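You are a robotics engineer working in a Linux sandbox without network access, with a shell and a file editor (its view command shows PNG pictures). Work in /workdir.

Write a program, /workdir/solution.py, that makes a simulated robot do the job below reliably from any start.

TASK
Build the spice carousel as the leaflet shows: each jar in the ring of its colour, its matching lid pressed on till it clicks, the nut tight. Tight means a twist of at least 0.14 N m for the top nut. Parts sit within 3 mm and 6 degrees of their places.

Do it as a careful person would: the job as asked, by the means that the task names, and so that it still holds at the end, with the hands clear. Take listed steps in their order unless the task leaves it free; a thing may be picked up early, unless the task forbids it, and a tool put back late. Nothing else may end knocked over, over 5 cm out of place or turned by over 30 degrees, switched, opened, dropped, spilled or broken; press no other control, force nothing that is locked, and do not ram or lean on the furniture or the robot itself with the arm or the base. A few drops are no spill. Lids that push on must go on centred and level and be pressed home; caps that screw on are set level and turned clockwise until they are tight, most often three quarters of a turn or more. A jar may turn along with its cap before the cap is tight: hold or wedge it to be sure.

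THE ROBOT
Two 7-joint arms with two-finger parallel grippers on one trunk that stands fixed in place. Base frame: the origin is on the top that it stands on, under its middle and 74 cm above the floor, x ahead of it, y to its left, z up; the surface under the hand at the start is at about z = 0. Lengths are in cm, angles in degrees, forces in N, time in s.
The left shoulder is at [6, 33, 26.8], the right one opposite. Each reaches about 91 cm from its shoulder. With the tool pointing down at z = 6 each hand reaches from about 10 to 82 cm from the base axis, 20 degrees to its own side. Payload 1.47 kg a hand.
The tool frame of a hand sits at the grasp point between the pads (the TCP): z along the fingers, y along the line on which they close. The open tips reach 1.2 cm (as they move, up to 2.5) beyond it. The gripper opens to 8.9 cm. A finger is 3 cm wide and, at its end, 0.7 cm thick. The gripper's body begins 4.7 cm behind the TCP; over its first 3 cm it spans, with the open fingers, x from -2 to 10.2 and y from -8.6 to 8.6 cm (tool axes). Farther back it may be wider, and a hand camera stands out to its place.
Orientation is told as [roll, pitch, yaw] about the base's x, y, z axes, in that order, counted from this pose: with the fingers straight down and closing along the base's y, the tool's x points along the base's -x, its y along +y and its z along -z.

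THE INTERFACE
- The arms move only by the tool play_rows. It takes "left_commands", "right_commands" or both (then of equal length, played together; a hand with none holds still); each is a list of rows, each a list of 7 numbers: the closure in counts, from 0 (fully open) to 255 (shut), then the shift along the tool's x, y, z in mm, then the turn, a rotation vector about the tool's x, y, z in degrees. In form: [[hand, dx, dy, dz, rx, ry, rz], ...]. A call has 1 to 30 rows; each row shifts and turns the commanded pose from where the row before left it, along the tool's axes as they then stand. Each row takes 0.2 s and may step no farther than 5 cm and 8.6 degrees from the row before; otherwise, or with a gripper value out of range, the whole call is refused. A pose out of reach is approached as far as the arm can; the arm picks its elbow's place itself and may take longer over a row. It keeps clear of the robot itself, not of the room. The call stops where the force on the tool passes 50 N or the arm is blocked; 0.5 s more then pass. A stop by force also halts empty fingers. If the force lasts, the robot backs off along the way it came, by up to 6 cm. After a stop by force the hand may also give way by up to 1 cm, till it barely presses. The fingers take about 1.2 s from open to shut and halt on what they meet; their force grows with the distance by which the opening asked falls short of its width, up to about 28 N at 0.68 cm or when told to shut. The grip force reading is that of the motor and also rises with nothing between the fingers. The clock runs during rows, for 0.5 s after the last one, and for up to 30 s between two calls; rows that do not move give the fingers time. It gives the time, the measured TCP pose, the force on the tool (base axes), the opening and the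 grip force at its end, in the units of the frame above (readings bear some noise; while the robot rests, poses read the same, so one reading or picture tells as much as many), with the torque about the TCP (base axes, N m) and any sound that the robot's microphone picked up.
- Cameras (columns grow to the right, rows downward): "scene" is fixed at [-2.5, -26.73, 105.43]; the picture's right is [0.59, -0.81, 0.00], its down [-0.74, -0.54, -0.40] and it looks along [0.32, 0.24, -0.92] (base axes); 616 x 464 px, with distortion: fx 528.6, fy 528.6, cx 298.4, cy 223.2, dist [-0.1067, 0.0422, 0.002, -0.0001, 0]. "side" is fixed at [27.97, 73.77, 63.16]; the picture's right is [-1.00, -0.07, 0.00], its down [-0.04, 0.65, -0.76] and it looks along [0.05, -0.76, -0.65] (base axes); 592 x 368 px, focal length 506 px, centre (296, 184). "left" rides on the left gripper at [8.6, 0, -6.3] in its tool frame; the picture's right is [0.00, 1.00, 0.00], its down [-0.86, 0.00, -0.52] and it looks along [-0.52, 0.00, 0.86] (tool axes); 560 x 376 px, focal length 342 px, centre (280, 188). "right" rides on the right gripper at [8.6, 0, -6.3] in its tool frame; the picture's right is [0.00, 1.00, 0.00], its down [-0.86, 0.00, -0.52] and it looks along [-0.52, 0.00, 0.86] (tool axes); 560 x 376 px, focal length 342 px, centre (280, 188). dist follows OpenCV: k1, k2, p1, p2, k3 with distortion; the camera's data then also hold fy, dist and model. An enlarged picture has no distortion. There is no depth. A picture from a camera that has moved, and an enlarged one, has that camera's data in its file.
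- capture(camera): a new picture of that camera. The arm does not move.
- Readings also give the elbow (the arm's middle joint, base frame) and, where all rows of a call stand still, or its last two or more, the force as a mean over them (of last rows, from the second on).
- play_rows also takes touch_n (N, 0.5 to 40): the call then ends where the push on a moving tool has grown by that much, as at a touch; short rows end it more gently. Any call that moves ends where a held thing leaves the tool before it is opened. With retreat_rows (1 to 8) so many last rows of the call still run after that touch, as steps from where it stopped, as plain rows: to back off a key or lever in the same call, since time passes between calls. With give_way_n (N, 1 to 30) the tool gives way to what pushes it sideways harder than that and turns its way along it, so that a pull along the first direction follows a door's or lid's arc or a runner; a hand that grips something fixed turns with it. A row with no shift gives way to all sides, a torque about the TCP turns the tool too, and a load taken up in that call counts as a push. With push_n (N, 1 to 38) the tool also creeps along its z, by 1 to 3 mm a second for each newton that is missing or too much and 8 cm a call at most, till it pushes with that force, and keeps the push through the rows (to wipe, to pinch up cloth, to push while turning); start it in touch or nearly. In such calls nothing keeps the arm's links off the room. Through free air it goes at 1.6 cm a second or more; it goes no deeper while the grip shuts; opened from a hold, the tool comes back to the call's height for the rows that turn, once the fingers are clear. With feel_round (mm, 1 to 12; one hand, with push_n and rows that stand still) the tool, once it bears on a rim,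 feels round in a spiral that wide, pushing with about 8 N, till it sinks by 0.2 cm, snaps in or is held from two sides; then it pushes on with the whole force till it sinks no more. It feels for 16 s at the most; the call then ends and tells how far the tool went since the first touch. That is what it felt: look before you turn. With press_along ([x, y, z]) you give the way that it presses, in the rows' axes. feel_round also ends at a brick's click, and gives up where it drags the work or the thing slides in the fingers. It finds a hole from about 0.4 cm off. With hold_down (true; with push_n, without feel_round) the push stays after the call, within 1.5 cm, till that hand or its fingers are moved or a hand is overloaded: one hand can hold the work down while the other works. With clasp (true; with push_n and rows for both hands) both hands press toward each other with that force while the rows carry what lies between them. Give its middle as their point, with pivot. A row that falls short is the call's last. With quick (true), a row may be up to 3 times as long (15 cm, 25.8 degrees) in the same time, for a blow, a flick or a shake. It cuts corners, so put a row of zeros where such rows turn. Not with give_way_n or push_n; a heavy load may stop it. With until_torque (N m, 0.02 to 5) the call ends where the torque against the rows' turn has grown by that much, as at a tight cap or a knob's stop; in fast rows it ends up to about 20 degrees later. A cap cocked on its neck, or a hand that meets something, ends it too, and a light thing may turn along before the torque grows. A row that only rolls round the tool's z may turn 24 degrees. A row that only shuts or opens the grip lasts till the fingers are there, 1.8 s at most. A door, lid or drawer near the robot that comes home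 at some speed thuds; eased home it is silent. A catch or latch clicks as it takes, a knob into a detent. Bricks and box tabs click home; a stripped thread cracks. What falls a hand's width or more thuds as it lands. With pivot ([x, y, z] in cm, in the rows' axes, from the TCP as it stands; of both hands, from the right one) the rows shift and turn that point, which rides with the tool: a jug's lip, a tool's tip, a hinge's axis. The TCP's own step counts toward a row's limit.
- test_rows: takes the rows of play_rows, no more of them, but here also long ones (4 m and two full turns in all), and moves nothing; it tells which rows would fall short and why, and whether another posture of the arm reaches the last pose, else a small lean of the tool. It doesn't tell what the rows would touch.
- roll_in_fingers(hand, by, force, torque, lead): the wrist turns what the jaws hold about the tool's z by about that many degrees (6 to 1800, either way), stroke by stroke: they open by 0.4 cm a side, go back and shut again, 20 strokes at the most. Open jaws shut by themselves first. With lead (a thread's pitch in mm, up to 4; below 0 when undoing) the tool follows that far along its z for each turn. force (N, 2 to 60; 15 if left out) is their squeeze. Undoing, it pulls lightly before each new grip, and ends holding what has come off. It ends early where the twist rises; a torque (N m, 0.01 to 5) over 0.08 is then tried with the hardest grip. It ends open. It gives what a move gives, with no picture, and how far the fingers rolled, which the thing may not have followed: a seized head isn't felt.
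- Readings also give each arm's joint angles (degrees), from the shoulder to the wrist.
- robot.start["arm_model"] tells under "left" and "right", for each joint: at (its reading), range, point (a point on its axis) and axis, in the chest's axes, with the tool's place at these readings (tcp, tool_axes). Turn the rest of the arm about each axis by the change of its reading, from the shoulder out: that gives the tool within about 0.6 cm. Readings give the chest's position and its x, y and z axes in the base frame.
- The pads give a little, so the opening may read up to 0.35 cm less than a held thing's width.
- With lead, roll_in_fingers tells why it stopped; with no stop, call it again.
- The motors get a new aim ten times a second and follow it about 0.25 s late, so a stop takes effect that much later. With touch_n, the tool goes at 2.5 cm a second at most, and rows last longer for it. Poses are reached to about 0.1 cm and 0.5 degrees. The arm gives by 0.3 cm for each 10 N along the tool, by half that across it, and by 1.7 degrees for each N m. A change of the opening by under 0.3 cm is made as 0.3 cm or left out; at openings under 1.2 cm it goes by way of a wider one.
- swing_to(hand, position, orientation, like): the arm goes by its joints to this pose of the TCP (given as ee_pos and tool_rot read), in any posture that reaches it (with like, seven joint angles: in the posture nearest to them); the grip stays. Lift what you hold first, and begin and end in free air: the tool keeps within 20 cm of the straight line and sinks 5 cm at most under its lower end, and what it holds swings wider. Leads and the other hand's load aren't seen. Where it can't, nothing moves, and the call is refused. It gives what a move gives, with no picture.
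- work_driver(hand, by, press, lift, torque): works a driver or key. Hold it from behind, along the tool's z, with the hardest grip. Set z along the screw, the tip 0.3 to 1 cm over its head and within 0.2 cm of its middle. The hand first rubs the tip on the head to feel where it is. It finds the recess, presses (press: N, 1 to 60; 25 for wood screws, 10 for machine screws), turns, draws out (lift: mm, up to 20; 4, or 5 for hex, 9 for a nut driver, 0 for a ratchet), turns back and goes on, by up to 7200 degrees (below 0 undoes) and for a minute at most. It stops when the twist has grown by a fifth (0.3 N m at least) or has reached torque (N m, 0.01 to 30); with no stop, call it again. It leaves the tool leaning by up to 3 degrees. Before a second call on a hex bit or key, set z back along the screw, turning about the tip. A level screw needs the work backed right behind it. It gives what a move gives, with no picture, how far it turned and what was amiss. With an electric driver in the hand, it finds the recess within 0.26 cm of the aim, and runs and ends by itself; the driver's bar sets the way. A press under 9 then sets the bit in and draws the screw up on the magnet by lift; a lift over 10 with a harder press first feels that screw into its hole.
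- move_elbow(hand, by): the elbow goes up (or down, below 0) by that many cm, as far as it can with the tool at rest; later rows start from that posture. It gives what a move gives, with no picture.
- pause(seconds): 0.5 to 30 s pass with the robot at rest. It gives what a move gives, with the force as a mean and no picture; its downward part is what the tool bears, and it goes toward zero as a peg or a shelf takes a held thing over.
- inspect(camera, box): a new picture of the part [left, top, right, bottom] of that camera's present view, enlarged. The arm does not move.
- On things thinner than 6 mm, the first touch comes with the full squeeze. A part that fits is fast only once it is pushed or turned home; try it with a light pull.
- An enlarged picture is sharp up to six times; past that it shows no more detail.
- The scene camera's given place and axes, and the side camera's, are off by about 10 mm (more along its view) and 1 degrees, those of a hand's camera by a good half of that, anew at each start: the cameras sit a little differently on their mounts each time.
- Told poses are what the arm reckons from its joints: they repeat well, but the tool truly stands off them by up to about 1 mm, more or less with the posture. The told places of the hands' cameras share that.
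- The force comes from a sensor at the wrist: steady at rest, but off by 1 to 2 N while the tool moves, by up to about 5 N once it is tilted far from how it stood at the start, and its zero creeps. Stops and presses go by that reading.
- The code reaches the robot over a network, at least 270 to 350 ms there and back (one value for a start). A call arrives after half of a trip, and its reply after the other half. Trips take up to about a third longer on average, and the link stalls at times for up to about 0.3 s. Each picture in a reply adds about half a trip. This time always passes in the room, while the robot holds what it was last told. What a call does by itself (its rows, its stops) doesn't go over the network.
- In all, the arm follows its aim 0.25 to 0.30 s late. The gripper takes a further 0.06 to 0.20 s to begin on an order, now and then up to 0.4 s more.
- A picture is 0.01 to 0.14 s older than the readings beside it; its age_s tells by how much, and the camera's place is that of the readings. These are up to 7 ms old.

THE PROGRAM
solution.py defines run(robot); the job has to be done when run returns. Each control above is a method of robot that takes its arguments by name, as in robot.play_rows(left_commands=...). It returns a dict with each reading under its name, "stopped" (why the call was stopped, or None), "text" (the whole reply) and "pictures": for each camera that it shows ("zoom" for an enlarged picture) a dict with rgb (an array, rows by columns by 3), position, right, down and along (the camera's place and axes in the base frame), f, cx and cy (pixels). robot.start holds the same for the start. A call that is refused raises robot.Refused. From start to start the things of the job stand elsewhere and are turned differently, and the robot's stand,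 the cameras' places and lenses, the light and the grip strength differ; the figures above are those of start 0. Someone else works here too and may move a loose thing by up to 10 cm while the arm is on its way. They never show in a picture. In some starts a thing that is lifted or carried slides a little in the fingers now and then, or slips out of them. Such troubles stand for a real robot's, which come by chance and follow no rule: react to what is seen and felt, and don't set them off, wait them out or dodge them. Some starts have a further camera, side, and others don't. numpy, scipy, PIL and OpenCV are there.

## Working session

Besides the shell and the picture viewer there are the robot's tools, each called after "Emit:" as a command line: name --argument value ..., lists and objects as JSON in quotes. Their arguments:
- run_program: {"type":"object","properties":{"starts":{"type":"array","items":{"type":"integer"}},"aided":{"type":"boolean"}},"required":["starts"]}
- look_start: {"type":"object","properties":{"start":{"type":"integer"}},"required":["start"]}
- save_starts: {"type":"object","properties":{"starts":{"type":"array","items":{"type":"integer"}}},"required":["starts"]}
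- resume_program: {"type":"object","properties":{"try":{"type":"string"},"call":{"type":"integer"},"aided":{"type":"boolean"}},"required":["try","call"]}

Start 0 reads:
time_s: 0.0
left_ee_pos: [47.11, 25.27, 24.75]
left_tool_rot: [0.0, -0.1, 0.1]
left_ft_force: [0.0, 0.0, 0.0]
left_ft_torque: [0.0, 0.0, 0.0]
left_opening: 8.88
left_gripper_force: 0.1
left_joint angles: [87.7, -31.1, -65.6, 123.4, -29.5, 72.8, -144.8]
left_elbow: [10.22, 46.5, 53.0]
right_ee_pos: [43.26, -16.44, 27.51]
right_tool_rot: [0.0, 0.0, 0.0]
right_ft_force: [0.0, 0.0, 0.0]
right_ft_torque: [0.0, 0.0, 0.0]
right_opening: 8.88
right_gripper_force: 0.1
right_joint angles: [82.9, -22.8, -50.9, 122.6, -18.3, 73.2, -140.3]
right_elbow: [9.0, -41.7, 55.12]
chest position: [-0.0, 0.02, 26.8]
chest axes: [[1.0, 0.0004, 0.0], [-0.0004, 1.0, 0.0], [0.0, 0.0, 1.0]]
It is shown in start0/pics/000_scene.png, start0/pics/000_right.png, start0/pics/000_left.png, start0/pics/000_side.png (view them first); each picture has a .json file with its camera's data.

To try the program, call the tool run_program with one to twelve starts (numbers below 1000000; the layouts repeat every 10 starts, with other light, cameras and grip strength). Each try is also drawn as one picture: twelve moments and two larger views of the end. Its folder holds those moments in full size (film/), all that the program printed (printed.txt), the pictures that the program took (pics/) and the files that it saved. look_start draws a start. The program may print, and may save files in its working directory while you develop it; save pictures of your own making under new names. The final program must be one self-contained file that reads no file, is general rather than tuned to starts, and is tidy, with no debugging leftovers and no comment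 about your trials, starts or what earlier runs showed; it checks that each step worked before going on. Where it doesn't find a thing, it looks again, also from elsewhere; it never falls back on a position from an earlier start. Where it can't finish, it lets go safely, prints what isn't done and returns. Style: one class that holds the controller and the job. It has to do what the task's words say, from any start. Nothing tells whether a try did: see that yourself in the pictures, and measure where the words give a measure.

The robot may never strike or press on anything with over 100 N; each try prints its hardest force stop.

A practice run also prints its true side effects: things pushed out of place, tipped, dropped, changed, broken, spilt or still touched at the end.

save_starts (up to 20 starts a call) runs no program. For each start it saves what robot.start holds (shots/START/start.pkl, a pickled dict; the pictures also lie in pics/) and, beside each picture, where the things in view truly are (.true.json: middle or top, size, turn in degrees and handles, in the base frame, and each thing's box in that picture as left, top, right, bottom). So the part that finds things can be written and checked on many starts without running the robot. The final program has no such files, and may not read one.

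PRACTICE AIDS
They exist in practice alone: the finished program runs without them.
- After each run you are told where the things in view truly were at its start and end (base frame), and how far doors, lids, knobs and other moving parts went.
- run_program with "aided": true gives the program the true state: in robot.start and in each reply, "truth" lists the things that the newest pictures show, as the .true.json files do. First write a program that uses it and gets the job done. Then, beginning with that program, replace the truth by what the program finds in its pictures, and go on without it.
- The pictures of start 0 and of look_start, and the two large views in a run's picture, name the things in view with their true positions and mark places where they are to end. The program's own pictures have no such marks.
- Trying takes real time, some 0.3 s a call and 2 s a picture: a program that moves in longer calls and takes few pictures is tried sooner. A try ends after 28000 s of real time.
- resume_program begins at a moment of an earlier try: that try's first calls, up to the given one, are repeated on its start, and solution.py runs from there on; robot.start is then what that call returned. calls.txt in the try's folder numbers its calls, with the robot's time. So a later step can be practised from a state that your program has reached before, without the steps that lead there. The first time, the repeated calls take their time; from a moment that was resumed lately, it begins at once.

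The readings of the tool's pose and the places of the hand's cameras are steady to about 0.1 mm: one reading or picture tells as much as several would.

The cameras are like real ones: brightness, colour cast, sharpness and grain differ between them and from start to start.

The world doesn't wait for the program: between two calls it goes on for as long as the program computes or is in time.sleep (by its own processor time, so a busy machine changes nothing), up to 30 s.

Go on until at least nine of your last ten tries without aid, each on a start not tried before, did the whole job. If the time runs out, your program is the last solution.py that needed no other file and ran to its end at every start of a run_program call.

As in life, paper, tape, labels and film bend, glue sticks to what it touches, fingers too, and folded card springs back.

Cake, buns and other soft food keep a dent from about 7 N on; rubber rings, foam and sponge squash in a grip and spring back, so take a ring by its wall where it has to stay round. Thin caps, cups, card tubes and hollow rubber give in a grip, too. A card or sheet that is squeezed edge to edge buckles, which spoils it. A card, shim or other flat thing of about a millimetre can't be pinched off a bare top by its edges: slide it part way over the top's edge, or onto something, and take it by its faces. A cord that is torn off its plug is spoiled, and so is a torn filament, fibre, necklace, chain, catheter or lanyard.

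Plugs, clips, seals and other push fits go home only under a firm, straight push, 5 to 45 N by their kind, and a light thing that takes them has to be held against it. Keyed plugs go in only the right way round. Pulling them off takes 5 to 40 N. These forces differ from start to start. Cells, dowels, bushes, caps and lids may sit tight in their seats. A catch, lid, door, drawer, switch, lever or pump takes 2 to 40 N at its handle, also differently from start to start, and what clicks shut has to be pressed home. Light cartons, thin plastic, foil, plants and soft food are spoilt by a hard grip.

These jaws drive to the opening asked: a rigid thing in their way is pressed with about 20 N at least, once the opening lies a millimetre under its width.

```bash
cd /workdir; ls -laR . | head -60; nproc; free -g; python3 -c "import cv2, scipy, numpy; print(cv2.__version__, scipy.__version__, numpy.__version__)"; for f in start0/pics/*.json; do echo $f; cat $f; echo; done
```

```text
.:
total 16
drwxr-xr-x  4 agent agent 4096 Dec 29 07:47 .
drwxr-xr-x 22 root  root  4096 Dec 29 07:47 ..
drwxr-xr-x  2 agent agent 4096 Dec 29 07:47 pics
drwxr-xr-x  3 agent agent 4096 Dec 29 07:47 start0

./pics:
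total 8
drwxr-xr-x 2 agent agent 4096 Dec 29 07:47 .
drwxr-xr-x 4 agent agent 4096 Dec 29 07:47 ..

./start0:
total 12
drwxr-xr-x 3 agent agent 4096 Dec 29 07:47 .
drwxr-xr-x 4 agent agent 4096 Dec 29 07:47 ..
drwxr-xr-x 2 agent agent 4096 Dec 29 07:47 pics

./start0/pics:
total 1336
drwxr-xr-x 2 agent agent   4096 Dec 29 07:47 .
drwxr-xr-x 3 agent agent   4096 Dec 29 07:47 ..
-rw-r--r-- 1 agent agent    190 Jan  1  1970 000_left.json
-rw-r--r-- 1 agent agent 286899 Jan  1  1970 000_left.png
-rw-r--r-- 1 agent agent    192 Jan  1  1970 000_right.json
-rw-r--r-- 1 agent agent 287533 Jan  1  1970 000_right.png
-rw-r--r-- 1 agent agent    273 Jan  1  1970 000_scene.json
-rw-r--r-- 1 agent agent 430274 Jan  1  1970 000_scene.png
-rw-r--r-- 1 agent agent    196 Jan  1  1970 000_side.json
-rw-r--r-- 1 agent agent 325226 Jan  1  1970 000_side.png
2
               total        used        free      shared  buff/cache   available
Mem:               3           0           3           0           0           3
Swap:              0           0           0
4.12.0 1.16.1 2.3.5
start0/pics/000_left.json
{"position": [38.45, 25.35, 31.05], "right": [-0.0014, 1.0, 0.0014], "down": [0.8554, 0.0004, 0.518], "along": [0.518, 0.0019, -0.8554], "f": 341.7, "cx": 280.0, "cy": 188.0, "age_s": 0.033}
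start0/pics/000_right.json
{"position": [34.63, -16.53, 33.88], "right": [0.001, 1.0, 0.0014], "down": [0.8566, -0.0016, 0.5159], "along": [0.5159, 0.0006, -0.8566], "f": 341.7, "cx": 280.0, "cy": 188.0, "age_s": 0.042}
start0/pics/000_scene.json
{"position": [-2.5, -26.73, 105.43], "right": [0.5918, -0.8061, 0.0], "down": [-0.7395, -0.5428, -0.3981], "along": [0.321, 0.2356, -0.9173], "f": 528.6, "cx": 298.4, "cy": 223.2, "fy": 528.6, "dist": [-0.1067, 0.0422, 0.002, -0.0001, 0], "model": "radial", "age_s": 0.039}
start0/pics/000_side.json
{"position": [27.97, 73.77, 63.16], "right": [-0.9977, -0.0675, 0.0], "down": [-0.0439, 0.6491, -0.7595], "along": [0.0513, -0.7577, -0.6506], "f": 505.5, "cx": 296.0, "cy": 184.0, "age_s": 0.035}
```

View /workdir/start0/pics/000_scene.png

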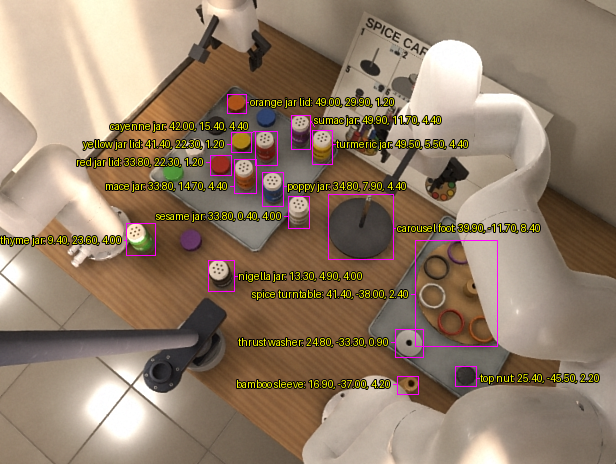

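View /workdir/start0/pics/000_right.png

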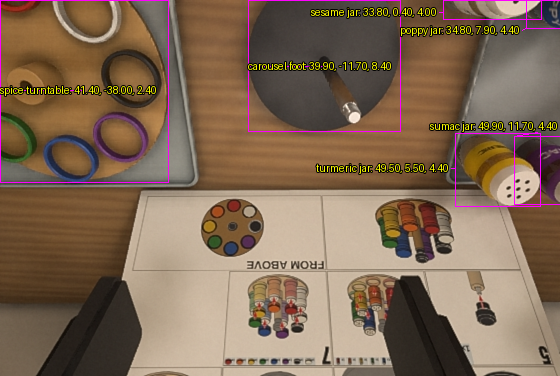

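View /workdir/start0/pics/000_left.png

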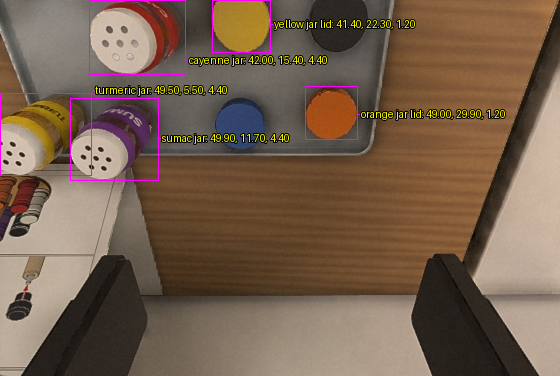

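View /workdir/start0/pics/000_side.png

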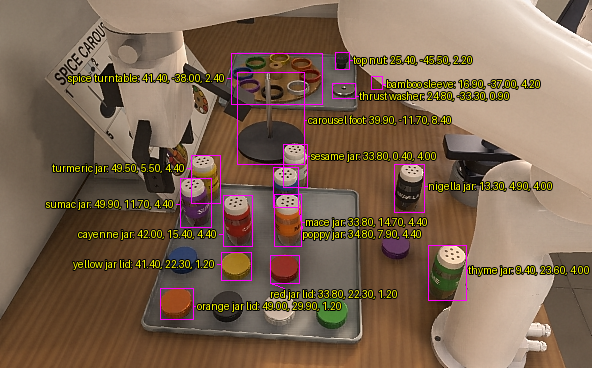

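Emit:
save_starts --starts '[0,1,2,3,4,5,6,7,8,9,10,11,12,13,14,15,16,17,18,19]'

```text
shots/0: start.pkl, pics/000_scene.true.json, pics/000_right.true.json, pics/000_left.true.json, pics/000_side.true.json
shots/1: start.pkl, pics/000_scene.true.json, pics/000_right.true.json, pics/000_left.true.json, pics/000_side.true.json
shots/2: start.pkl, pics/000_scene.true.json, pics/000_right.true.json, pics/000_left.true.json, pics/000_side.true.json
shots/3: start.pkl, pics/000_scene.true.json, pics/000_right.true.json, pics/000_left.true.json, pics/000_side.true.json
shots/4: start.pkl, pics/000_scene.true.json, pics/000_right.true.json, pics/000_left.true.json, pics/000_side.true.json
shots/5: start.pkl, pics/000_scene.true.json, pics/000_right.true.json, pics/000_left.true.json, pics/000_side.true.json
shots/6: start.pkl, pics/000_scene.true.json, pics/000_right.true.json, pics/000_left.true.json, pics/000_side.true.json
shots/7: start.pkl, pics/000_scene.true.json, pics/000_right.true.json, pics/000_left.true.json, pics/000_side.true.json
shots/8: start.pkl, pics/000_scene.true.json, pics/000_right.true.json, pics/000_left.true.json, pics/000_side.true.json
shots/9: start.pkl, pics/000_scene.true.json, pics/000_right.true.json, pics/000_left.true.json, pics/000_side.true.json
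shots/10: start.pkl, pics/000_scene.true.json, pics/000_right.true.json, pics/000_left.true.json, pics/000_side.true.json
shots/11: start.pkl, pics/000_scene.true.json, pics/000_right.true.json, pics/000_left.true.json, pics/000_side.true.json
shots/12: start.pkl, pics/000_scene.true.json, pics/000_right.true.json, pics/000_left.true.json, pics/000_side.true.json
shots/13: start.pkl, pics/000_scene.true.json, pics/000_right.true.json, pics/000_left.true.json, pics/000_side.true.json
shots/14: start.pkl, pics/000_scene.true.json, pics/000_right.true.json, pics/000_left.true.json, pics/000_side.true.json
shots/15: start.pkl, pics/000_scene.true.json, pics/000_right.true.json, pics/000_left.true.json, pics/000_side.true.json
shots/16: start.pkl, pics/000_scene.true.json, pics/000_right.true.json, pics/000_left.true.json, pics/000_side.true.json
shots/17: start.pkl, pics/000_scene.true.json, pics/000_right.true.json, pics/000_left.true.json, pics/000_side.true.json
shots/18: start.pkl, pics/000_scene.true.json, pics/000_right.true.json, pics/000_left.true.json, pics/000_side.true.json
shots/19: start.pkl, pics/000_scene.true.json, pics/000_right.true.json, pics/000_left.true.json, pics/000_side.true.json
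```

```bash
cd /workdir; ls shots/0 shots/0/pics; cat shots/0/pics/000_scene.true.json; echo; python3 -c "
import pickle
d=pickle.load(open('shots/0/start.pkl','rb'))
for k,v in d.items():
    if k=='pictures':
        for c,p in v.items(): print(c,{a:(b if a!='rgb' else b.shape) for a,b in p.items()})
    else: print(k,':',v)
"
```

```text
shots/0:
pics
start.pkl

shots/0/pics:
000_left.json
000_left.png
000_left.true.json
000_right.json
000_right.png
000_right.true.json
000_scene.json
000_scene.png
000_scene.true.json
000_side.json
000_side.png
000_side.true.json
{"time_s": 0.0, "things": [{"name": "carousel foot", "centre": [39.9, -11.7, 8.4], "size": [14.0, 14.0, 16.7], "yaw": -7.0, "tilt": 0, "foot_top_z": [0.0, 16.7], "box": [328, 194, 393, 259]}, {"name": "thrust washer", "centre": [24.8, -33.3, 0.9], "size": [5.4, 5.4, 1.0], "yaw": 152.0, "tilt": 0, "foot_top_z": [0.4, 1.4], "box": [395, 329, 423, 357]}, {"name": "spice turntable", "centre": [41.4, -38.0, 2.4], "size": [22.4, 22.4, 4.0], "yaw": -90.0, "tilt": 0, "foot_top_z": [0.4, 4.4], "box": [415, 240, 497, 346]}, {"name": "bamboo sleeve", "centre": [16.9, -37.0, 4.2], "size": [2.6, 2.6, 8.4], "yaw": 164.0, "tilt": 0, "foot_top_z": [0.0, 8.5], "box": [397, 376, 418, 394]}, {"name": "cayenne jar", "centre": [42.0, 15.4, 4.4], "size": [4.3, 4.3, 8.0], "yaw": 90.0, "tilt": 0, "foot_top_z": [0.4, 8.5], "box": [255, 131, 277, 165]}, {"name": "mace jar", "centre": [33.8, 14.7, 4.4], "size": [4.3, 4.3, 8.0], "yaw": -90.0, "tilt": 0, "foot_top_z": [0.4, 8.5], "box": [234, 159, 256, 193]}, {"name": "turmeric jar", "centre": [49.5, 5.5, 4.4], "size": [4.3, 4.3, 8.0], "yaw": -97.0, "tilt": 0, "foot_top_z": [0.4, 8.5], "box": [312, 130, 332, 164]}, {"name": "thyme jar", "centre": [9.4, 23.6, 4.0], "size": [4.3, 4.3, 8.0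], "yaw": -93.0, "tilt": 0, "foot_top_z": [0.0, 8.1], "box": [126, 223, 155, 255]}, {"name": "poppy jar", "centre": [34.8, 7.9, 4.4], "size": [4.3, 4.3, 8.0], "yaw": 1.0, "tilt": 0, "foot_top_z": [0.4, 8.5], "box": [262, 172, 283, 206]}, {"name": "sumac jar", "centre": [49.9, 11.7, 4.4], "size": [4.3, 4.3, 8.0], "yaw": 83.0, "tilt": 0, "foot_top_z": [0.4, 8.5], "box": [291, 115, 310, 149]}, {"name": "nigella jar", "centre": [13.3, 4.9, 4.0], "size": [4.3, 4.3, 8.0], "yaw": -7.0, "tilt": 0, "foot_top_z": [0.0, 8.1], "box": [208, 260, 234, 291]}, {"name": "sesame jar", "centre": [33.8, 0.4, 4.0], "size": [4.3, 4.3, 8.0], "yaw": 113.0, "tilt": 0, "foot_top_z": [0.0, 8.1], "box": [288, 196, 309, 228]}, {"name": "top nut", "centre": [25.4, -45.5, 2.2], "size": [3.6, 3.6, 3.5], "yaw": -90.0, "tilt": 0, "foot_top_z": [0.4, 3.9], "box": [455, 366, 476, 386]}, {"name": "red jar lid", "centre": [33.8, 22.3, 1.2], "size": [4.5, 4.5, 1.6], "yaw": -90.0, "tilt": 0, "foot_top_z": [0.4, 2.0], "box": [210, 155, 231, 175]}, {"name": "orange jar lid", "centre": [49.0, 29.9, 1.2], "size": [4.5, 4.5, 1.6], "yaw": -90.0, "tilt": 0, "foot_top_z": [0.4, 2.0], "box": [227, 94, 246, 113]}, {"name": "yellow jar lid", "centre": [41.4, 22.3, 1.2], "size": [4.5, 4.5, 1.6], "yaw": -90.0, "tilt": 0, "foot_top_z": [0.4, 2.0], "box": [231, 132, 251, 152]}]}
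stopped : None
text : time_s: 0.0
left_ee_pos: [47.11, 25.27, 24.75]
left_tool_rot: [0.0, -0.1, 0.1]
left_ft_force: [0.0, 0.0, 0.0]
left_ft_torque: [0.0, 0.0, 0.0]
left_opening: 8.88
left_gripper_force: 0.1
left_joint angles: [87.7, -31.1, -65.6, 123.4, -29.5, 72.8, -144.8]
left_elbow: [10.22, 46.5, 53.0]
right_ee_pos: [43.26, -16.44, 27.51]
right_tool_rot: [0.0, 0.0, 0.0]
right_ft_force: [0.0, 0.0, 0.0]
right_ft_torque: [0.0, 0.0, 0.0]
right_opening: 8.88
right_gripper_force: 0.1
right_joint angles: [82.9, -22.8, -50.9, 122.6, -18.3, 73.2, -140.3]
right_elbow: [9.0, -41.7, 55.12]
chest position: [-0.0, 0.02, 26.8]
chest axes: [[1.0, 0.0004, 0.0], [-0.0004, 1.0, 0.0], [0.0, 0.0, 1.0]]
time_s : 0.0
left_ee_pos : [47.11, 25.27, 24.75]
left_tool_rot : [0.0, -0.1, 0.1]
left_ft_force : [0.0, 0.0, 0.0]
left_ft_torque : [0.0, 0.0, 0.0]
left_opening : 8.88
left_gripper_force : 0.1
left_joint angles : [87.7, -31.1, -65.6, 123.4, -29.5, 72.8, -144.8]
left_elbow : [10.22, 46.5, 53.0]
right_ee_pos : [43.26, -16.44, 27.51]
right_tool_rot : [0.0, 0.0, 0.0]
right_ft_force : [0.0, 0.0, 0.0]
right_ft_torque : [0.0, 0.0, 0.0]
right_opening : 8.88
right_gripper_force : 0.1
right_joint angles : [82.9, -22.8, -50.9, 122.6, -18.3, 73.2, -140.3]
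right_elbow : [9.0, -41.7, 55.12]
chest position : [-0.0, 0.02, 26.8]
chest axes : [[1.0, 0.0004, 0.0], [-0.0004, 1.0, 0.0], [0.0, 0.0, 1.0]]
scene {'position': array([ -2.5 , -26.73, 105.43]), 'right': array([ 0.5918, -0.8061,  0.    ]), 'down': array([-0.7395, -0.5428, -0.3981]), 'along': array([ 0.321 ,  0.2356, -0.9173]), 'f': 528.6, 'cx': 298.4, 'cy': 223.2, 'fy': 528.6, 'dist': array([-1.067e-01,  4.220e-02,  2.000e-03, -1.000e-04,  0.000e+00]), 'model': 'radial', 'age_s': 0.039, 'rgb': (464, 616, 3)}
right {'position': array([ 34.63, -16.53,  33.88]), 'right': array([0.001 , 1.    , 0.0014]), 'down': array([ 0.8566, -0.0016,  0.5159]), 'along': array([ 5.159e-01,  6.000e-04, -8.566e-01]), 'f': 341.7, 'cx': 280.0, 'cy': 188.0, 'age_s': 0.042, 'rgb': (376, 560, 3)}
left {'position': array([38.45, 25.35, 31.05]), 'right': array([-0.0014,  1.    ,  0.0014]), 'down': array([8.554e-01, 4.000e-04, 5.180e-01]), 'along': array([ 0.518 ,  0.0019, -0.8554]), 'f': 341.7, 'cx': 280.0, 'cy': 188.0, 'age_s': 0.033, 'rgb': (376, 560, 3)}
side {'position': array([27.97, 73.77, 63.16]), 'right': array([-0.9977, -0.0675,  0.    ]), 'down': array([-0.0439,  0.6491, -0.7595]), 'along': array([ 0.0513, -0.7577, -0.6506]), 'f': 505.5, 'cx': 296.0, 'cy': 184.0, 'age_s': 0.035, 'rgb': (368, 592, 3)}
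arm_model : {'left': {'at': [87.69, -31.08, -65.57, 123.42, -29.48, 72.83, -144.83], 'range': [[-175.0, 175.0], [-116.0, 118.0], [-175.0, 175.0], [-3.0, 181.0], [-175.0, 175.0], [-95.0, 178.0], [-175.0, 175.0]], 'point': [[6.0, 33.0, 0.0], [6.0, 33.0, 0.0], [5.39, 48.11, 25.1], [10.24, 46.45, 26.22], [40.86, 29.64, 22.62], [40.86, 29.64, 22.62], [47.1, 25.26, 12.93]], 'axis': [[0.0, 0.0, -1.0], [0.9992, 0.0403, 0.0], [0.0208, -0.5158, -0.8564], [0.3818, 0.7958, -0.47], [-0.7828, 0.5488, 0.2935], [0.5742, 0.8187, 0.0005], [-0.0017, 0.0006, 1.0]], 'slides': [False, False, False, False, False, False, False], 'tcp': [47.12, 25.26, -2.05], 'tool_axes': [[-1.0, -0.0022, -0.0017], [-0.0022, 1.0, -0.0006], [0.0017, -0.0006, -1.0]]}, 'right': {'at': [82.86, -22.8, -50.91, 122.56, -18.32, 73.17, -140.27], 'range': [[-175.0, 175.0], [-116.0, 118.0], [-175.0, 175.0], [-3.0, 181.0], [-175.0, 175.0], [-95.0, 178.0], [-175.0, 175.0]], 'point': [[6.0, -33.0, 0.0], [6.0, -33.0, 0.0], [4.59, -44.27, 27.01], [9.01, -41.75, 28.3], [37.42, -21.3, 25.4], [37.42, -21.3, 25.4], [43.25, -16.45, 15.69]], 'axis': [[0.0, 0.0, 1.0], [-0.9922, 0.1243, 0.0], [-0.0482, -0.3846, 0.9218], [-0.5367, 0.7883, 0.3008], [0.7359, 0.6117, -0.2902], [-0.6392, 0.769, 0.0], [-0.0006, -0.0004, -1.0]], 'slides': [False, False, False, False, False, False, False], 'tcp': [43.25, -16.46, 0.71], 'tool_axes': [[-1.0, -0.0001, 0.0006], [-0.0001, 1.0, -0.0004], [-0.0006, -0.0004, -1.0]]}}
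```

```bash
cd /workdir; mkdir -p view; python3 -c "
from PIL import Image
for cam in ['scene','side']:
  for part in [0,1]:
    ims=[Image.open(f'shots/{s}/pics/000_{cam}.png') for s in range(part*6,part*6+6)]
    W=max(i.width for i in ims);H=max(i.height for i in ims)
    o=Image.new('RGB',(3*W,2*H))
    for k,i in enumerate(ims): o.paste(i,((k%3)*W,(k//3)*H))
    o.save(f'view/{cam}{part}.png')
"
python3 -c "
import pickle,json
for s in range(20):
    d=pickle.load(open(f'shots/{s}/start.pkl','rb'))
    print(s,d['left_ee_pos'],d['left_tool_rot'],d['right_ee_pos'],d['right_tool_rot'],d['chest position'],d['chest axes'][0],[(c,p['rgb'].shape,p['f']) for c,p in d['pictures'].items()], d['pictures']['scene']['position'])
"
```

```text
0 [47.11, 25.27, 24.75] [0.0, -0.1, 0.1] [43.26, -16.44, 27.51] [0.0, 0.0, 0.0] [-0.0, 0.02, 26.8] [1.0, 0.0004, 0.0] [('scene', (464, 616, 3), 528.6), ('right', (376, 560, 3), 341.7), ('left', (376, 560, 3), 341.7), ('side', (368, 592, 3), 505.5)] [ -2.5  -26.73 105.43]
1 [46.45, 17.49, 25.08] [0.1, 0.0, 0.0] [38.26, -26.06, 35.51] [0.0, -0.1, 0.0] [0.0, 0.01, 26.8] [1.0, 0.0004, 0.0] [('scene', (464, 616, 3), 387.7), ('right', (376, 560, 3), 341.7), ('left', (376, 560, 3), 341.7), ('side', (368, 592, 3), 473.6)] [ -5.61 -24.55 107.05]
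2 [36.21, 14.91, 32.91] [0.0, -0.1, 0.0] [41.69, -20.1, 30.38] [0.0, -0.1, 0.0] [-0.01, -0.02, 26.79] [1.0, 0.0004, 0.0] [('scene', (464, 616, 3), 441.0), ('right', (376, 560, 3), 341.7), ('left', (376, 560, 3), 341.7), ('side', (368, 592, 3), 505.5)] [  4.97  12.58 109.74]
3 [40.38, 34.88, 26.09] [0.0, 0.1, 0.2] [39.07, -2.99, 29.61] [0.0, 0.0, 0.0] [-0.01, 0.02, 26.79] [1.0, 0.0004, 0.0] [('scene', (464, 616, 3), 468.4), ('right', (376, 560, 3), 341.7), ('left', (376, 560, 3), 341.7), ('side', (368, 592, 3), 505.5)] [ 40.23   2.07 113.24]
4 [43.49, 15.77, 29.16] [0.0, 0.0, -0.1] [54.96, -32.96, 29.16] [0.0, 0.0, 0.1] [-0.01, 0.02, 26.8] [1.0, 0.0, 0.0] [('scene', (464, 616, 3), 431.5), ('right', (376, 560, 3), 341.7), ('left', (376, 560, 3), 341.7), ('side', (368, 592, 3), 398.5)] [  5.45  16.45 105.64]
5 [45.32, 22.61, 30.18] [0.0, 0.0, 0.0] [43.21, -16.56, 29.94] [0.0, 0.0, 0.0] [0.02, 0.01, 26.79] [1.0, 0.0004, 0.0] [('scene', (464, 616, 3), 367.5), ('right', (376, 560, 3), 341.7), ('left', (376, 560, 3), 341.7), ('side', (368, 592, 3), 435.8)] [  1.34 -22.92 109.2 ]
6 [43.47, 23.77, 31.48] [0.0, 0.1, 0.1] [42.53, -18.26, 30.35] [0.1, -0.1, 0.1] [-0.02, -0.0, 26.78] [1.0, 0.0004, 0.0] [('scene', (464, 616, 3), 495.1), ('right', (376, 560, 3), 341.7), ('left', (376, 560, 3), 341.7), ('side', (368, 592, 3), 505.5)] [ 17.35  10.87 109.41]
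7 [36.18, 15.09, 34.52] [-0.1, 0.0, 0.0] [44.19, -13.92, 24.57] [0.1, -0.1, -0.1] [-0.0, 0.0, 26.79] [1.0, 0.0, 0.0] [('scene', (464, 616, 3), 382.2), ('right', (376, 560, 3), 341.7), ('left', (376, 560, 3), 341.7), ('side', (368, 592, 3), 505.5)] [ 29.45 -21.33 111.25]
8 [43.04, 17.23, 29.61] [0.1, -0.2, 0.0] [42.04, -19.43, 30.19] [0.0, -0.1, 0.0] [0.01, -0.0, 26.82] [1.0, 0.0004, 0.0] [('scene', (464, 616, 3), 534.8), ('right', (376, 560, 3), 341.7), ('left', (376, 560, 3), 341.7), ('side', (368, 592, 3), 447.9)] [  1.19  -9.85 109.13]
9 [45.36, 9.21, 27.63] [0.0, 0.0, 0.1] [41.38, -20.72, 32.5] [0.2, 0.0, 0.1] [0.01, -0.01, 26.79] [1.0, 0.0004, 0.0] [('scene', (464, 616, 3), 522.5), ('right', (376, 560, 3), 341.7), ('left', (376, 560, 3), 341.7), ('side', (368, 592, 3), 400.9)] [ -1.17   8.92 104.96]
10 [42.41, 18.58, 26.22] [0.0, 0.0, 0.1] [37.2, -12.28, 29.89] [0.0, 0.0, 0.0] [0.0, -0.0, 26.81] [1.0, 0.0, 0.0] [('scene', (464, 616, 3), 574.5), ('right', (376, 560, 3), 341.7), ('left', (376, 560, 3), 341.7), ('side', (368, 592, 3), 403.0)] [ -5.22   3.82 142.39]
11 [37.23, 12.05, 29.71] [0.1, 0.0, 0.0] [41.68, -20.11, 24.6] [-0.1, 0.0, 0.0] [-0.0, 0.0, 26.8] [1.0, 0.0004, 0.0] [('scene', (464, 616, 3), 346.0), ('right', (376, 560, 3), 341.7), ('left', (376, 560, 3), 341.7), ('side', (368, 592, 3), 402.4)] [ -2.96 -24.73 107.83]
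12 [37.11, 12.85, 33.47] [0.0, -0.1, 0.2] [35.57, -16.22, 31.93] [0.0, 0.1, 0.0] [-0.03, -0.0, 26.78] [1.0, 0.0004, 0.0] [('scene', (464, 616, 3), 469.9), ('right', (376, 560, 3), 341.7), ('left', (376, 560, 3), 341.7), ('side', (368, 592, 3), 372.0)] [ -7.45   9.9  107.41]
13 [46.04, 45.4, 29.16] [0.0, -0.1, 0.0] [45.91, -5.84, 25.13] [0.0, 0.0, 0.0] [0.02, -0.01, 26.81] [1.0, 0.0004, 0.0] [('scene', (464, 616, 3), 456.5), ('right', (376, 560, 3), 341.7), ('left', (376, 560, 3), 341.7), ('side', (368, 592, 3), 408.0)] [ 44.46  28.39 109.75]
14 [42.94, 17.19, 27.09] [0.0, 0.0, 0.0] [54.92, -33.06, 27.07] [0.0, 0.1, -0.1] [0.0, -0.0, 26.81] [1.0, 0.0, 0.0] [('scene', (464, 616, 3), 475.4), ('right', (376, 560, 3), 341.7), ('left', (376, 560, 3), 341.7), ('side', (368, 592, 3), 505.5)] [  9.3    4.58 109.04]
15 [39.82, 23.45, 26.89] [0.0, 0.1, 0.0] [37.67, -10.86, 29.9] [0.0, 0.0, 0.0] [0.0, -0.01, 26.81] [1.0, 0.0, 0.0] [('scene', (464, 616, 3), 535.9), ('right', (376, 560, 3), 341.7), ('left', (376, 560, 3), 341.7), ('side', (368, 592, 3), 473.5)] [-13.16  32.    93.58]
16 [35.23, 17.18, 34.39] [0.0, 0.1, 0.1] [36.71, -13.7, 33.65] [0.0, 0.0, 0.0] [-0.0, -0.01, 26.8] [1.0, 0.0004, 0.0] [('scene', (464, 616, 3), 542.3), ('right', (376, 560, 3), 341.7), ('left', (376, 560, 3), 341.7), ('side', (368, 592, 3), 505.5)] [ -0.63  16.01 104.3 ]
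17 [41.97, 19.49, 31.71] [0.0, 0.0, 0.0] [42.46, -18.43, 30.24] [0.0, 0.0, 0.0] [0.01, 0.0, 26.81] [1.0, 0.0004, 0.0] [('scene', (464, 616, 3), 526.4), ('right', (376, 560, 3), 341.7), ('left', (376, 560, 3), 341.7), ('side', (368, 592, 3), 407.0)] [  1.98   3.54 107.89]
18 [45.27, 22.61, 29.74] [0.0, 0.0, 0.1] [40.62, -22.18, 32.39] [0.0, 0.0, 0.0] [-0.02, -0.0, 26.79] [1.0, 0.0004, 0.0] [('scene', (464, 616, 3), 538.3), ('right', (376, 560, 3), 341.7), ('left', (376, 560, 3), 341.7), ('side', (368, 592, 3), 463.4)] [ -2.2   10.03 105.98]
19 [43.88, 14.7, 27.63] [0.0, 0.0, 0.1] [52.58, -30.61, 25.19] [0.0, 0.0, 0.0] [0.0, -0.01, 26.78] [1.0, 0.0004, 0.0] [('scene', (464, 616, 3), 505.6), ('right', (376, 560, 3), 341.7), ('left', (376, 560, 3), 341.7), ('side', (368, 592, 3), 437.0)] [ 10.77  -0.78 109.88]
```

View /workdir/view/scene0.png

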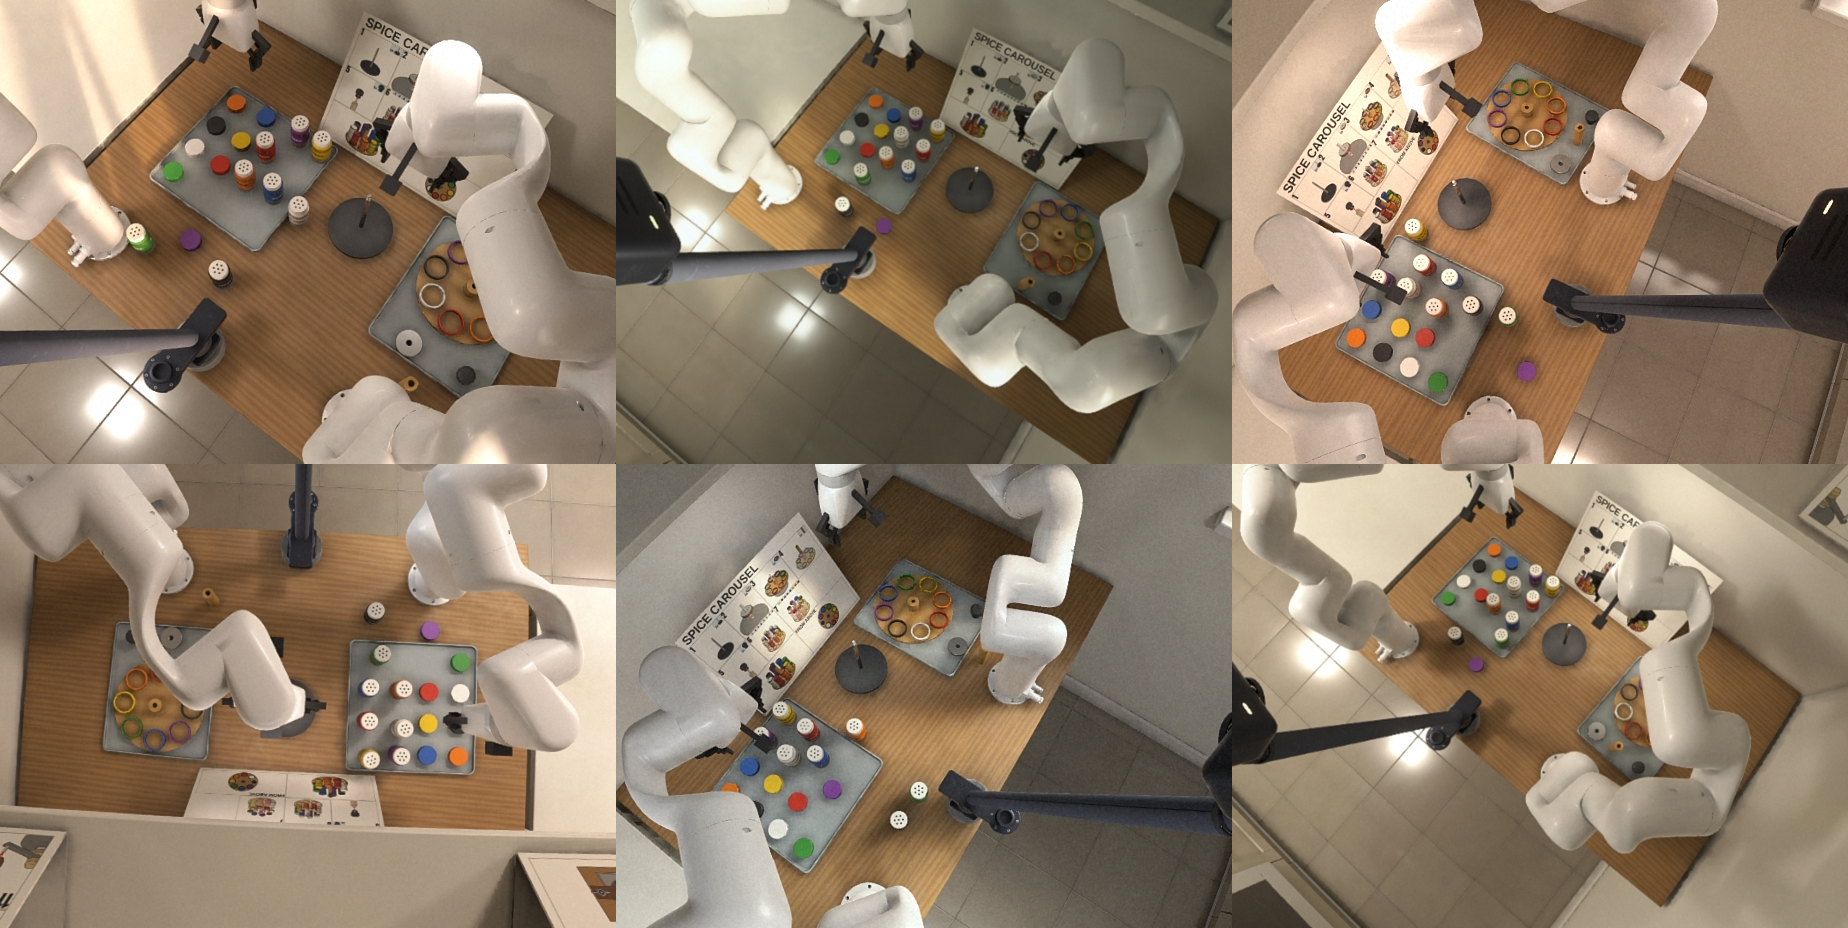

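View /workdir/view/scene1.png

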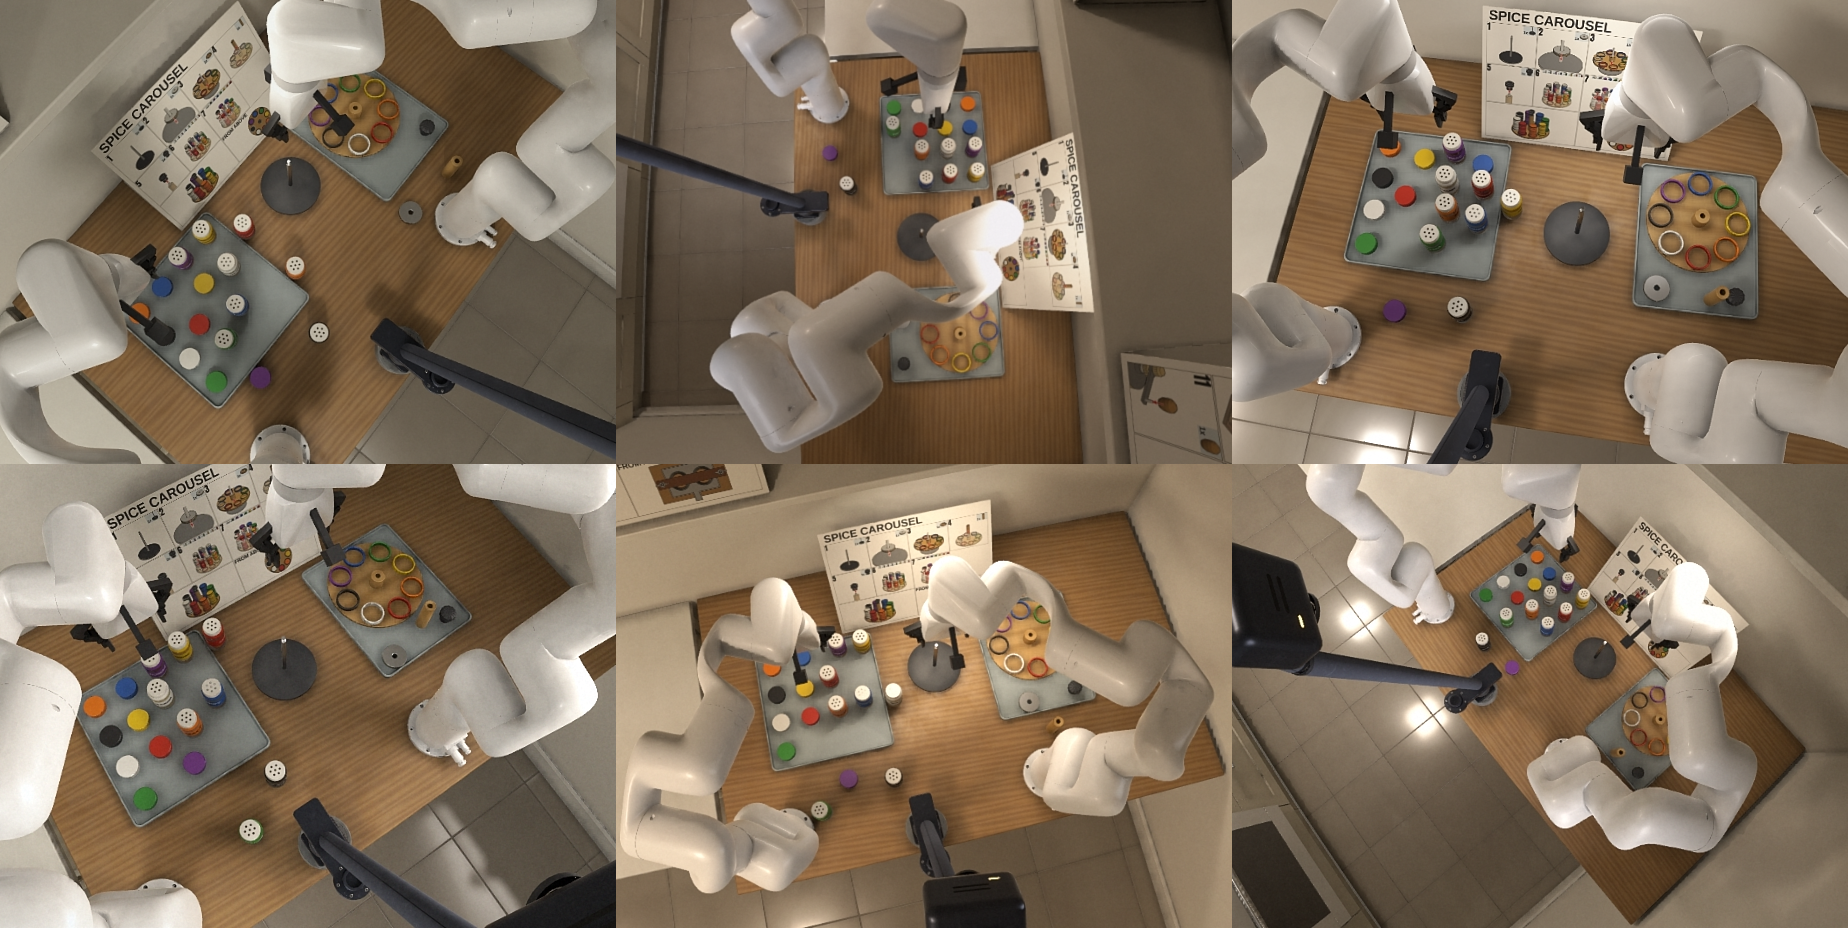

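```bash
cd /workdir; python3 -c "
import json,glob
for s in range(20):
    T={}
    for f in glob.glob(f'shots/{s}/pics/*.true.json'):
        for t in json.load(open(f))['things']: T[t['name']]=t
    if s<10 or s in (10,13):
      print('--',s,len(T))
      print('; '.join(f\"{n.replace(' jar','')} {t['centre']} {t['yaw']:.0f}\"+(f' TILT{t[\"tilt\"]}' if t['tilt'] else '') for n,t in sorted(T.items())))
    if s in(0,3,4): print({n:t['size'] for n,t in T.items()})
"
```

```text
-- 0 16
bamboo sleeve [16.9, -37.0, 4.2] 164; carousel foot [39.9, -11.7, 8.4] -7; cayenne [42.0, 15.4, 4.4] 90; mace [33.8, 14.7, 4.4] -90; nigella [13.3, 4.9, 4.0] -7; orange lid [49.0, 29.9, 1.2] -90; poppy [34.8, 7.9, 4.4] 1; red lid [33.8, 22.3, 1.2] -90; sesame [33.8, 0.4, 4.0] 113; spice turntable [41.4, -38.0, 2.4] -90; sumac [49.9, 11.7, 4.4] 83; thrust washer [24.8, -33.3, 0.9] 152; thyme [9.4, 23.6, 4.0] -93; top nut [25.4, -45.5, 2.2] -90; turmeric [49.5, 5.5, 4.4] -97; yellow lid [41.4, 22.3, 1.2] -90
{'carousel foot': [14.0, 14.0, 16.7], 'thrust washer': [5.4, 5.4, 1.0], 'spice turntable': [22.4, 22.4, 4.0], 'bamboo sleeve': [2.6, 2.6, 8.4], 'cayenne jar': [4.3, 4.3, 8.0], 'mace jar': [4.3, 4.3, 8.0], 'turmeric jar': [4.3, 4.3, 8.0], 'thyme jar': [4.3, 4.3, 8.0], 'poppy jar': [4.3, 4.3, 8.0], 'sumac jar': [4.3, 4.3, 8.0], 'nigella jar': [4.3, 4.3, 8.0], 'sesame jar': [4.3, 4.3, 8.0], 'top nut': [3.6, 3.6, 3.5], 'red jar lid': [4.5, 4.5, 1.6], 'orange jar lid': [4.5, 4.5, 1.6], 'yellow jar lid': [4.5, 4.5, 1.6]}
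-- 1 16
bamboo sleeve [19.2, -41.7, 4.6] -106; carousel foot [34.9, -15.0, 8.4] 111; cayenne [36.4, 2.1, 4.4] -90; green lid [21.2, 24.9, 1.2] -90; mace [28.8, 9.7, 4.4] -90; nigella [9.9, 11.2, 4.0] 5; orange lid [44.0, 24.9, 1.2] -90; poppy [28.8, 2.1, 4.4] -90; red lid [28.8, 17.3, 1.2] -90; sesame [36.4, 9.7, 4.4] -90; spice turntable [36.4, -43.0, 2.4] -90; sumac [44.0, 9.7, 4.4] -90; thyme [20.7, 12.7, 4.4] 156; top nut [20.4, -50.5, 2.2] -90; turmeric [44.0, 2.1, 4.4] -90; yellow lid [36.4, 17.3, 1.2] -90
-- 2 16
bamboo sleeve [17.0, -40.6, 4.6] -96; carousel foot [36.2, -11.8, 8.4] 98; cayenne [36.4, 7.1, 4.4] -90; mace [28.8, 14.7, 4.4] -90; nigella [21.4, 10.6, 4.4] -19; orange lid [44.0, 29.9, 1.2] -90; poppy [28.8, 7.1, 4.4] -90; red lid [28.8, 22.3, 1.2] -90; sesame [37.1, 13.6, 4.4] 125; spice turntable [32.9, -42.3, 2.4] -96; sumac [44.0, 14.7, 4.4] -90; thrust washer [18.3, -32.5, 0.9] -96; thyme [12.8, 9.2, 4.0] 36; top nut [16.2, -48.0, 2.2] -96; turmeric [42.8, 0.3, 4.0] 64; yellow lid [35.3, 22.9, 1.2] -157
-- 3 16
bamboo sleeve [13.8, -21.0, 4.2] -137; carousel foot [39.1, -1.8, 8.4] -59; cayenne [41.4, 17.1, 4.4] -90; mace [33.8, 24.7, 4.4] -90; nigella [16.0, 17.9, 4.0] 111; orange lid [49.0, 39.9, 1.2] -90; poppy [33.8, 17.1, 4.4] -90; red lid [33.8, 32.3, 1.2] -90; sesame [42.8, 25.2, 4.4] -75; spice turntable [40.0, -32.8, 2.4] -92; sumac [49.0, 24.7, 4.4] -90; thrust washer [23.4, -30.8, 0.9] -164; thyme [25.9, 19.6, 4.4] 120; top nut [23.7, -39.6, 2.2] -92; turmeric [50.1, 17.8, 4.4] 171; yellow lid [41.4, 32.3, 1.2] -90
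{'carousel foot': [14.0, 14.0, 16.7], 'thrust washer': [5.4, 5.4, 1.0], 'spice turntable': [22.4, 22.4, 4.0], 'bamboo sleeve': [2.6, 2.6, 8.4], 'cayenne jar': [4.3, 4.3, 8.0], 'mace jar': [4.3, 4.3, 8.0], 'turmeric jar': [4.3, 4.3, 8.0], 'thyme jar': [4.3, 4.3, 8.0], 'poppy jar': [4.3, 4.3, 8.0], 'sumac jar': [4.3, 4.3, 8.0], 'nigella jar': [4.3, 4.3, 8.0], 'sesame jar': [4.3, 4.3, 8.0], 'top nut': [3.6, 3.6, 3.5], 'red jar lid': [4.5, 4.5, 1.6], 'orange jar lid': [4.5, 4.5, 1.6], 'yellow jar lid': [4.5, 4.5, 1.6]}
-- 4 16
bamboo sleeve [16.0, -34.3, 4.2] 135; carousel foot [41.4, -14.3, 8.4] 84; cayenne [41.4, 7.1, 4.4] -90; mace [31.7, 0.6, 4.0] 3; nigella [11.0, 12.6, 4.0] 39; orange lid [49.0, 29.9, 1.2] -90; poppy [35.4, 11.0, 4.4] -173; red lid [33.8, 22.3, 1.2] -90; sesame [41.4, 14.7, 4.4] -90; spice turntable [40.0, -37.5, 2.4] -88; sumac [49.0, 14.7, 4.4] -90; thrust washer [23.2, -33.9, 0.9] -67; thyme [10.8, 4.8, 4.0] 125; top nut [24.2, -45.5, 2.2] -88; turmeric [49.0, 7.1, 4.4] -90; yellow lid [41.4, 22.3, 1.2] -90
{'carousel foot': [14.0, 14.0, 16.7], 'thrust washer': [5.4, 5.4, 1.0], 'spice turntable': [22.4, 22.4, 4.0], 'bamboo sleeve': [2.6, 2.6, 8.4], 'cayenne jar': [4.3, 4.3, 8.0], 'mace jar': [4.3, 4.3, 8.0], 'turmeric jar': [4.3, 4.3, 8.0], 'thyme jar': [4.3, 4.3, 8.0], 'poppy jar': [4.3, 4.3, 8.0], 'sumac jar': [4.3, 4.3, 8.0], 'nigella jar': [4.3, 4.3, 8.0], 'sesame jar': [4.3, 4.3, 8.0], 'top nut': [3.6, 3.6, 3.5], 'red jar lid': [4.5, 4.5, 1.6], 'orange jar lid': [4.5, 4.5, 1.6], 'yellow jar lid': [4.5, 4.5, 1.6]}
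-- 5 16
bamboo sleeve [21.7, -39.6, 4.6] -81; carousel foot [37.8, -8.6, 8.4] 170; cayenne [41.4, 7.1, 4.4] -90; mace [33.0, 15.8, 4.4] -155; nigella [17.7, 17.7, 4.0] -95; orange lid [49.0, 29.9, 1.2] -90; poppy [32.2, 7.6, 4.4] 178; red lid [33.8, 22.3, 1.2] -90; sesame [41.4, 14.7, 4.4] -90; spice turntable [37.8, -41.8, 2.4] -92; sumac [48.8, 12.0, 4.4] -26; thrust washer [22.5, -32.9, 0.9] -92; thyme [25.9, 6.4, 4.4] 1; top nut [21.5, -48.6, 2.2] -92; turmeric [49.1, 5.5, 4.4] -87; yellow lid [42.4, 22.2, 1.2] 125
-- 6 16
bamboo sleeve [15.1, -40.3, 4.2] -13; carousel foot [41.8, -14.2, 8.4] -176; cayenne [43.0, 0.5, 4.0] 72; mace [28.3, 0.5, 4.0] 49; nigella [15.7, 8.1, 4.0] -29; orange lid [49.0, 29.9, 1.2] -90; poppy [32.8, 14.5, 4.4] 51; red lid [37.0, 23.1, 1.2] 1; sesame [40.0, 9.1, 4.4] 101; spice turntable [41.4, -38.0, 2.4] -90; sumac [49.0, 14.7, 4.4] -90; thrust washer [16.2, -26.6, 0.5] -52; thyme [30.0, 21.4, 4.4] 83; top nut [25.4, -45.5, 2.2] -90; turmeric [49.0, 7.1, 4.4] -90; yellow lid [42.2, 15.7, 1.2] -86
-- 7 16
bamboo sleeve [14.7, -28.1, 4.2] 140; carousel foot [32.2, -10.3, 8.4] 124; cayenne [41.4, 7.1, 4.4] -90; mace [33.8, 14.7, 4.4] -90; nigella [12.1, 5.3, 4.0] 57; orange lid [49.0, 29.9, 1.2] -90; poppy [34.5, 5.6, 4.4] -152; red lid [33.8, 22.3, 1.2] -90; sesame [41.4, 14.7, 4.4] -90; spice turntable [41.4, -38.0, 2.4] -90; sumac [49.0, 14.7, 4.4] -90; thrust washer [25.2, -33.5, 0.9] 77; thyme [25.9, 22.3, 4.4] 47; top nut [25.4, -45.5, 2.2] -90; turmeric [49.0, 7.1, 4.4] -90; yellow lid [41.4, 22.3, 1.2] -90
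-- 8 16
bamboo sleeve [24.4, -42.6, 4.6] 174; carousel foot [34.8, -13.8, 8.4] 57; cayenne [41.4, 7.1, 4.4] -90; mace [35.3, 13.5, 4.4] 18; nigella [15.0, 7.2, 4.0] -121; orange lid [49.0, 29.9, 1.2] -90; poppy [33.8, 7.1, 4.4] -90; red lid [37.9, 23.9, 1.2] 91; sesame [41.4, 14.7, 4.4] -90; spice turntable [41.1, -39.3, 2.4] -89; sumac [49.0, 14.7, 4.4] -90; thrust washer [25.3, -31.4, 0.9] -89; thyme [28.4, 15.3, 4.4] 88; top nut [25.2, -47.1, 2.2] -89; turmeric [38.2, 0.5, 4.0] -163; yellow lid [47.1, 21.5, 1.2] -124
-- 9 16
bamboo sleeve [27.1, -45.2, 4.6] -85; carousel foot [34.5, -13.2, 8.4] 85; cayenne [48.4, -4.4, 4.0] 148; mace [33.8, 9.7, 4.4] -90; nigella [15.9, 0.8, 4.0] 76; orange lid [49.0, 24.9, 1.2] -90; poppy [36.6, 2.5, 4.4] -141; red lid [33.8, 17.3, 1.2] -90; sesame [42.5, 11.7, 4.4] -103; spice turntable [40.8, -42.4, 2.4] -88; sumac [49.0, 9.7, 4.4] -90; thrust washer [23.8, -35.0, 0.9] -121; thyme [9.1, 10.6, 4.0] -104; top nut [25.2, -50.6, 2.2] -88; turmeric [49.4, 3.2, 4.4] -120; yellow lid [41.3, 18.4, 1.2] -170
-- 10 16
bamboo sleeve [16.8, -37.0, 4.2] 164; carousel foot [39.8, -11.8, 8.4] -7; cayenne [42.0, 15.4, 4.4] 90; mace [33.8, 14.7, 4.4] -90; nigella [13.3, 4.9, 4.0] -7; orange lid [49.0, 29.9, 1.2] -90; poppy [34.8, 7.9, 4.4] 1; red lid [33.8, 22.3, 1.2] -90; sesame [33.8, 0.4, 4.0] 113; spice turntable [41.4, -38.0, 2.4] -90; sumac [49.9, 11.7, 4.4] 83; thrust washer [24.7, -33.3, 0.9] 152; thyme [9.4, 23.6, 4.0] -93; top nut [25.4, -45.5, 2.2] -90; turmeric [49.5, 5.5, 4.4] -97; yellow lid [41.4, 22.3, 1.2] -90
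-- 13 16
bamboo sleeve [13.8, -21.0, 4.2] -137; carousel foot [39.1, -1.8, 8.4] -59; cayenne [41.4, 17.1, 4.4] -90; mace [33.8, 24.7, 4.4] -90; nigella [16.0, 17.9, 4.0] 111; orange lid [49.0, 39.9, 1.2] -90; poppy [33.8, 17.1, 4.4] -90; red lid [33.8, 32.3, 1.2] -90; sesame [42.8, 25.2, 4.4] -75; spice turntable [40.0, -32.8, 2.4] -92; sumac [49.0, 24.7, 4.4] -90; thrust washer [23.4, -30.8, 0.9] -164; thyme [25.9, 19.6, 4.4] 120; top nut [23.7, -39.6, 2.2] -92; turmeric [50.1, 17.8, 4.4] 171; yellow lid [41.4, 32.3, 1.2] -90
```

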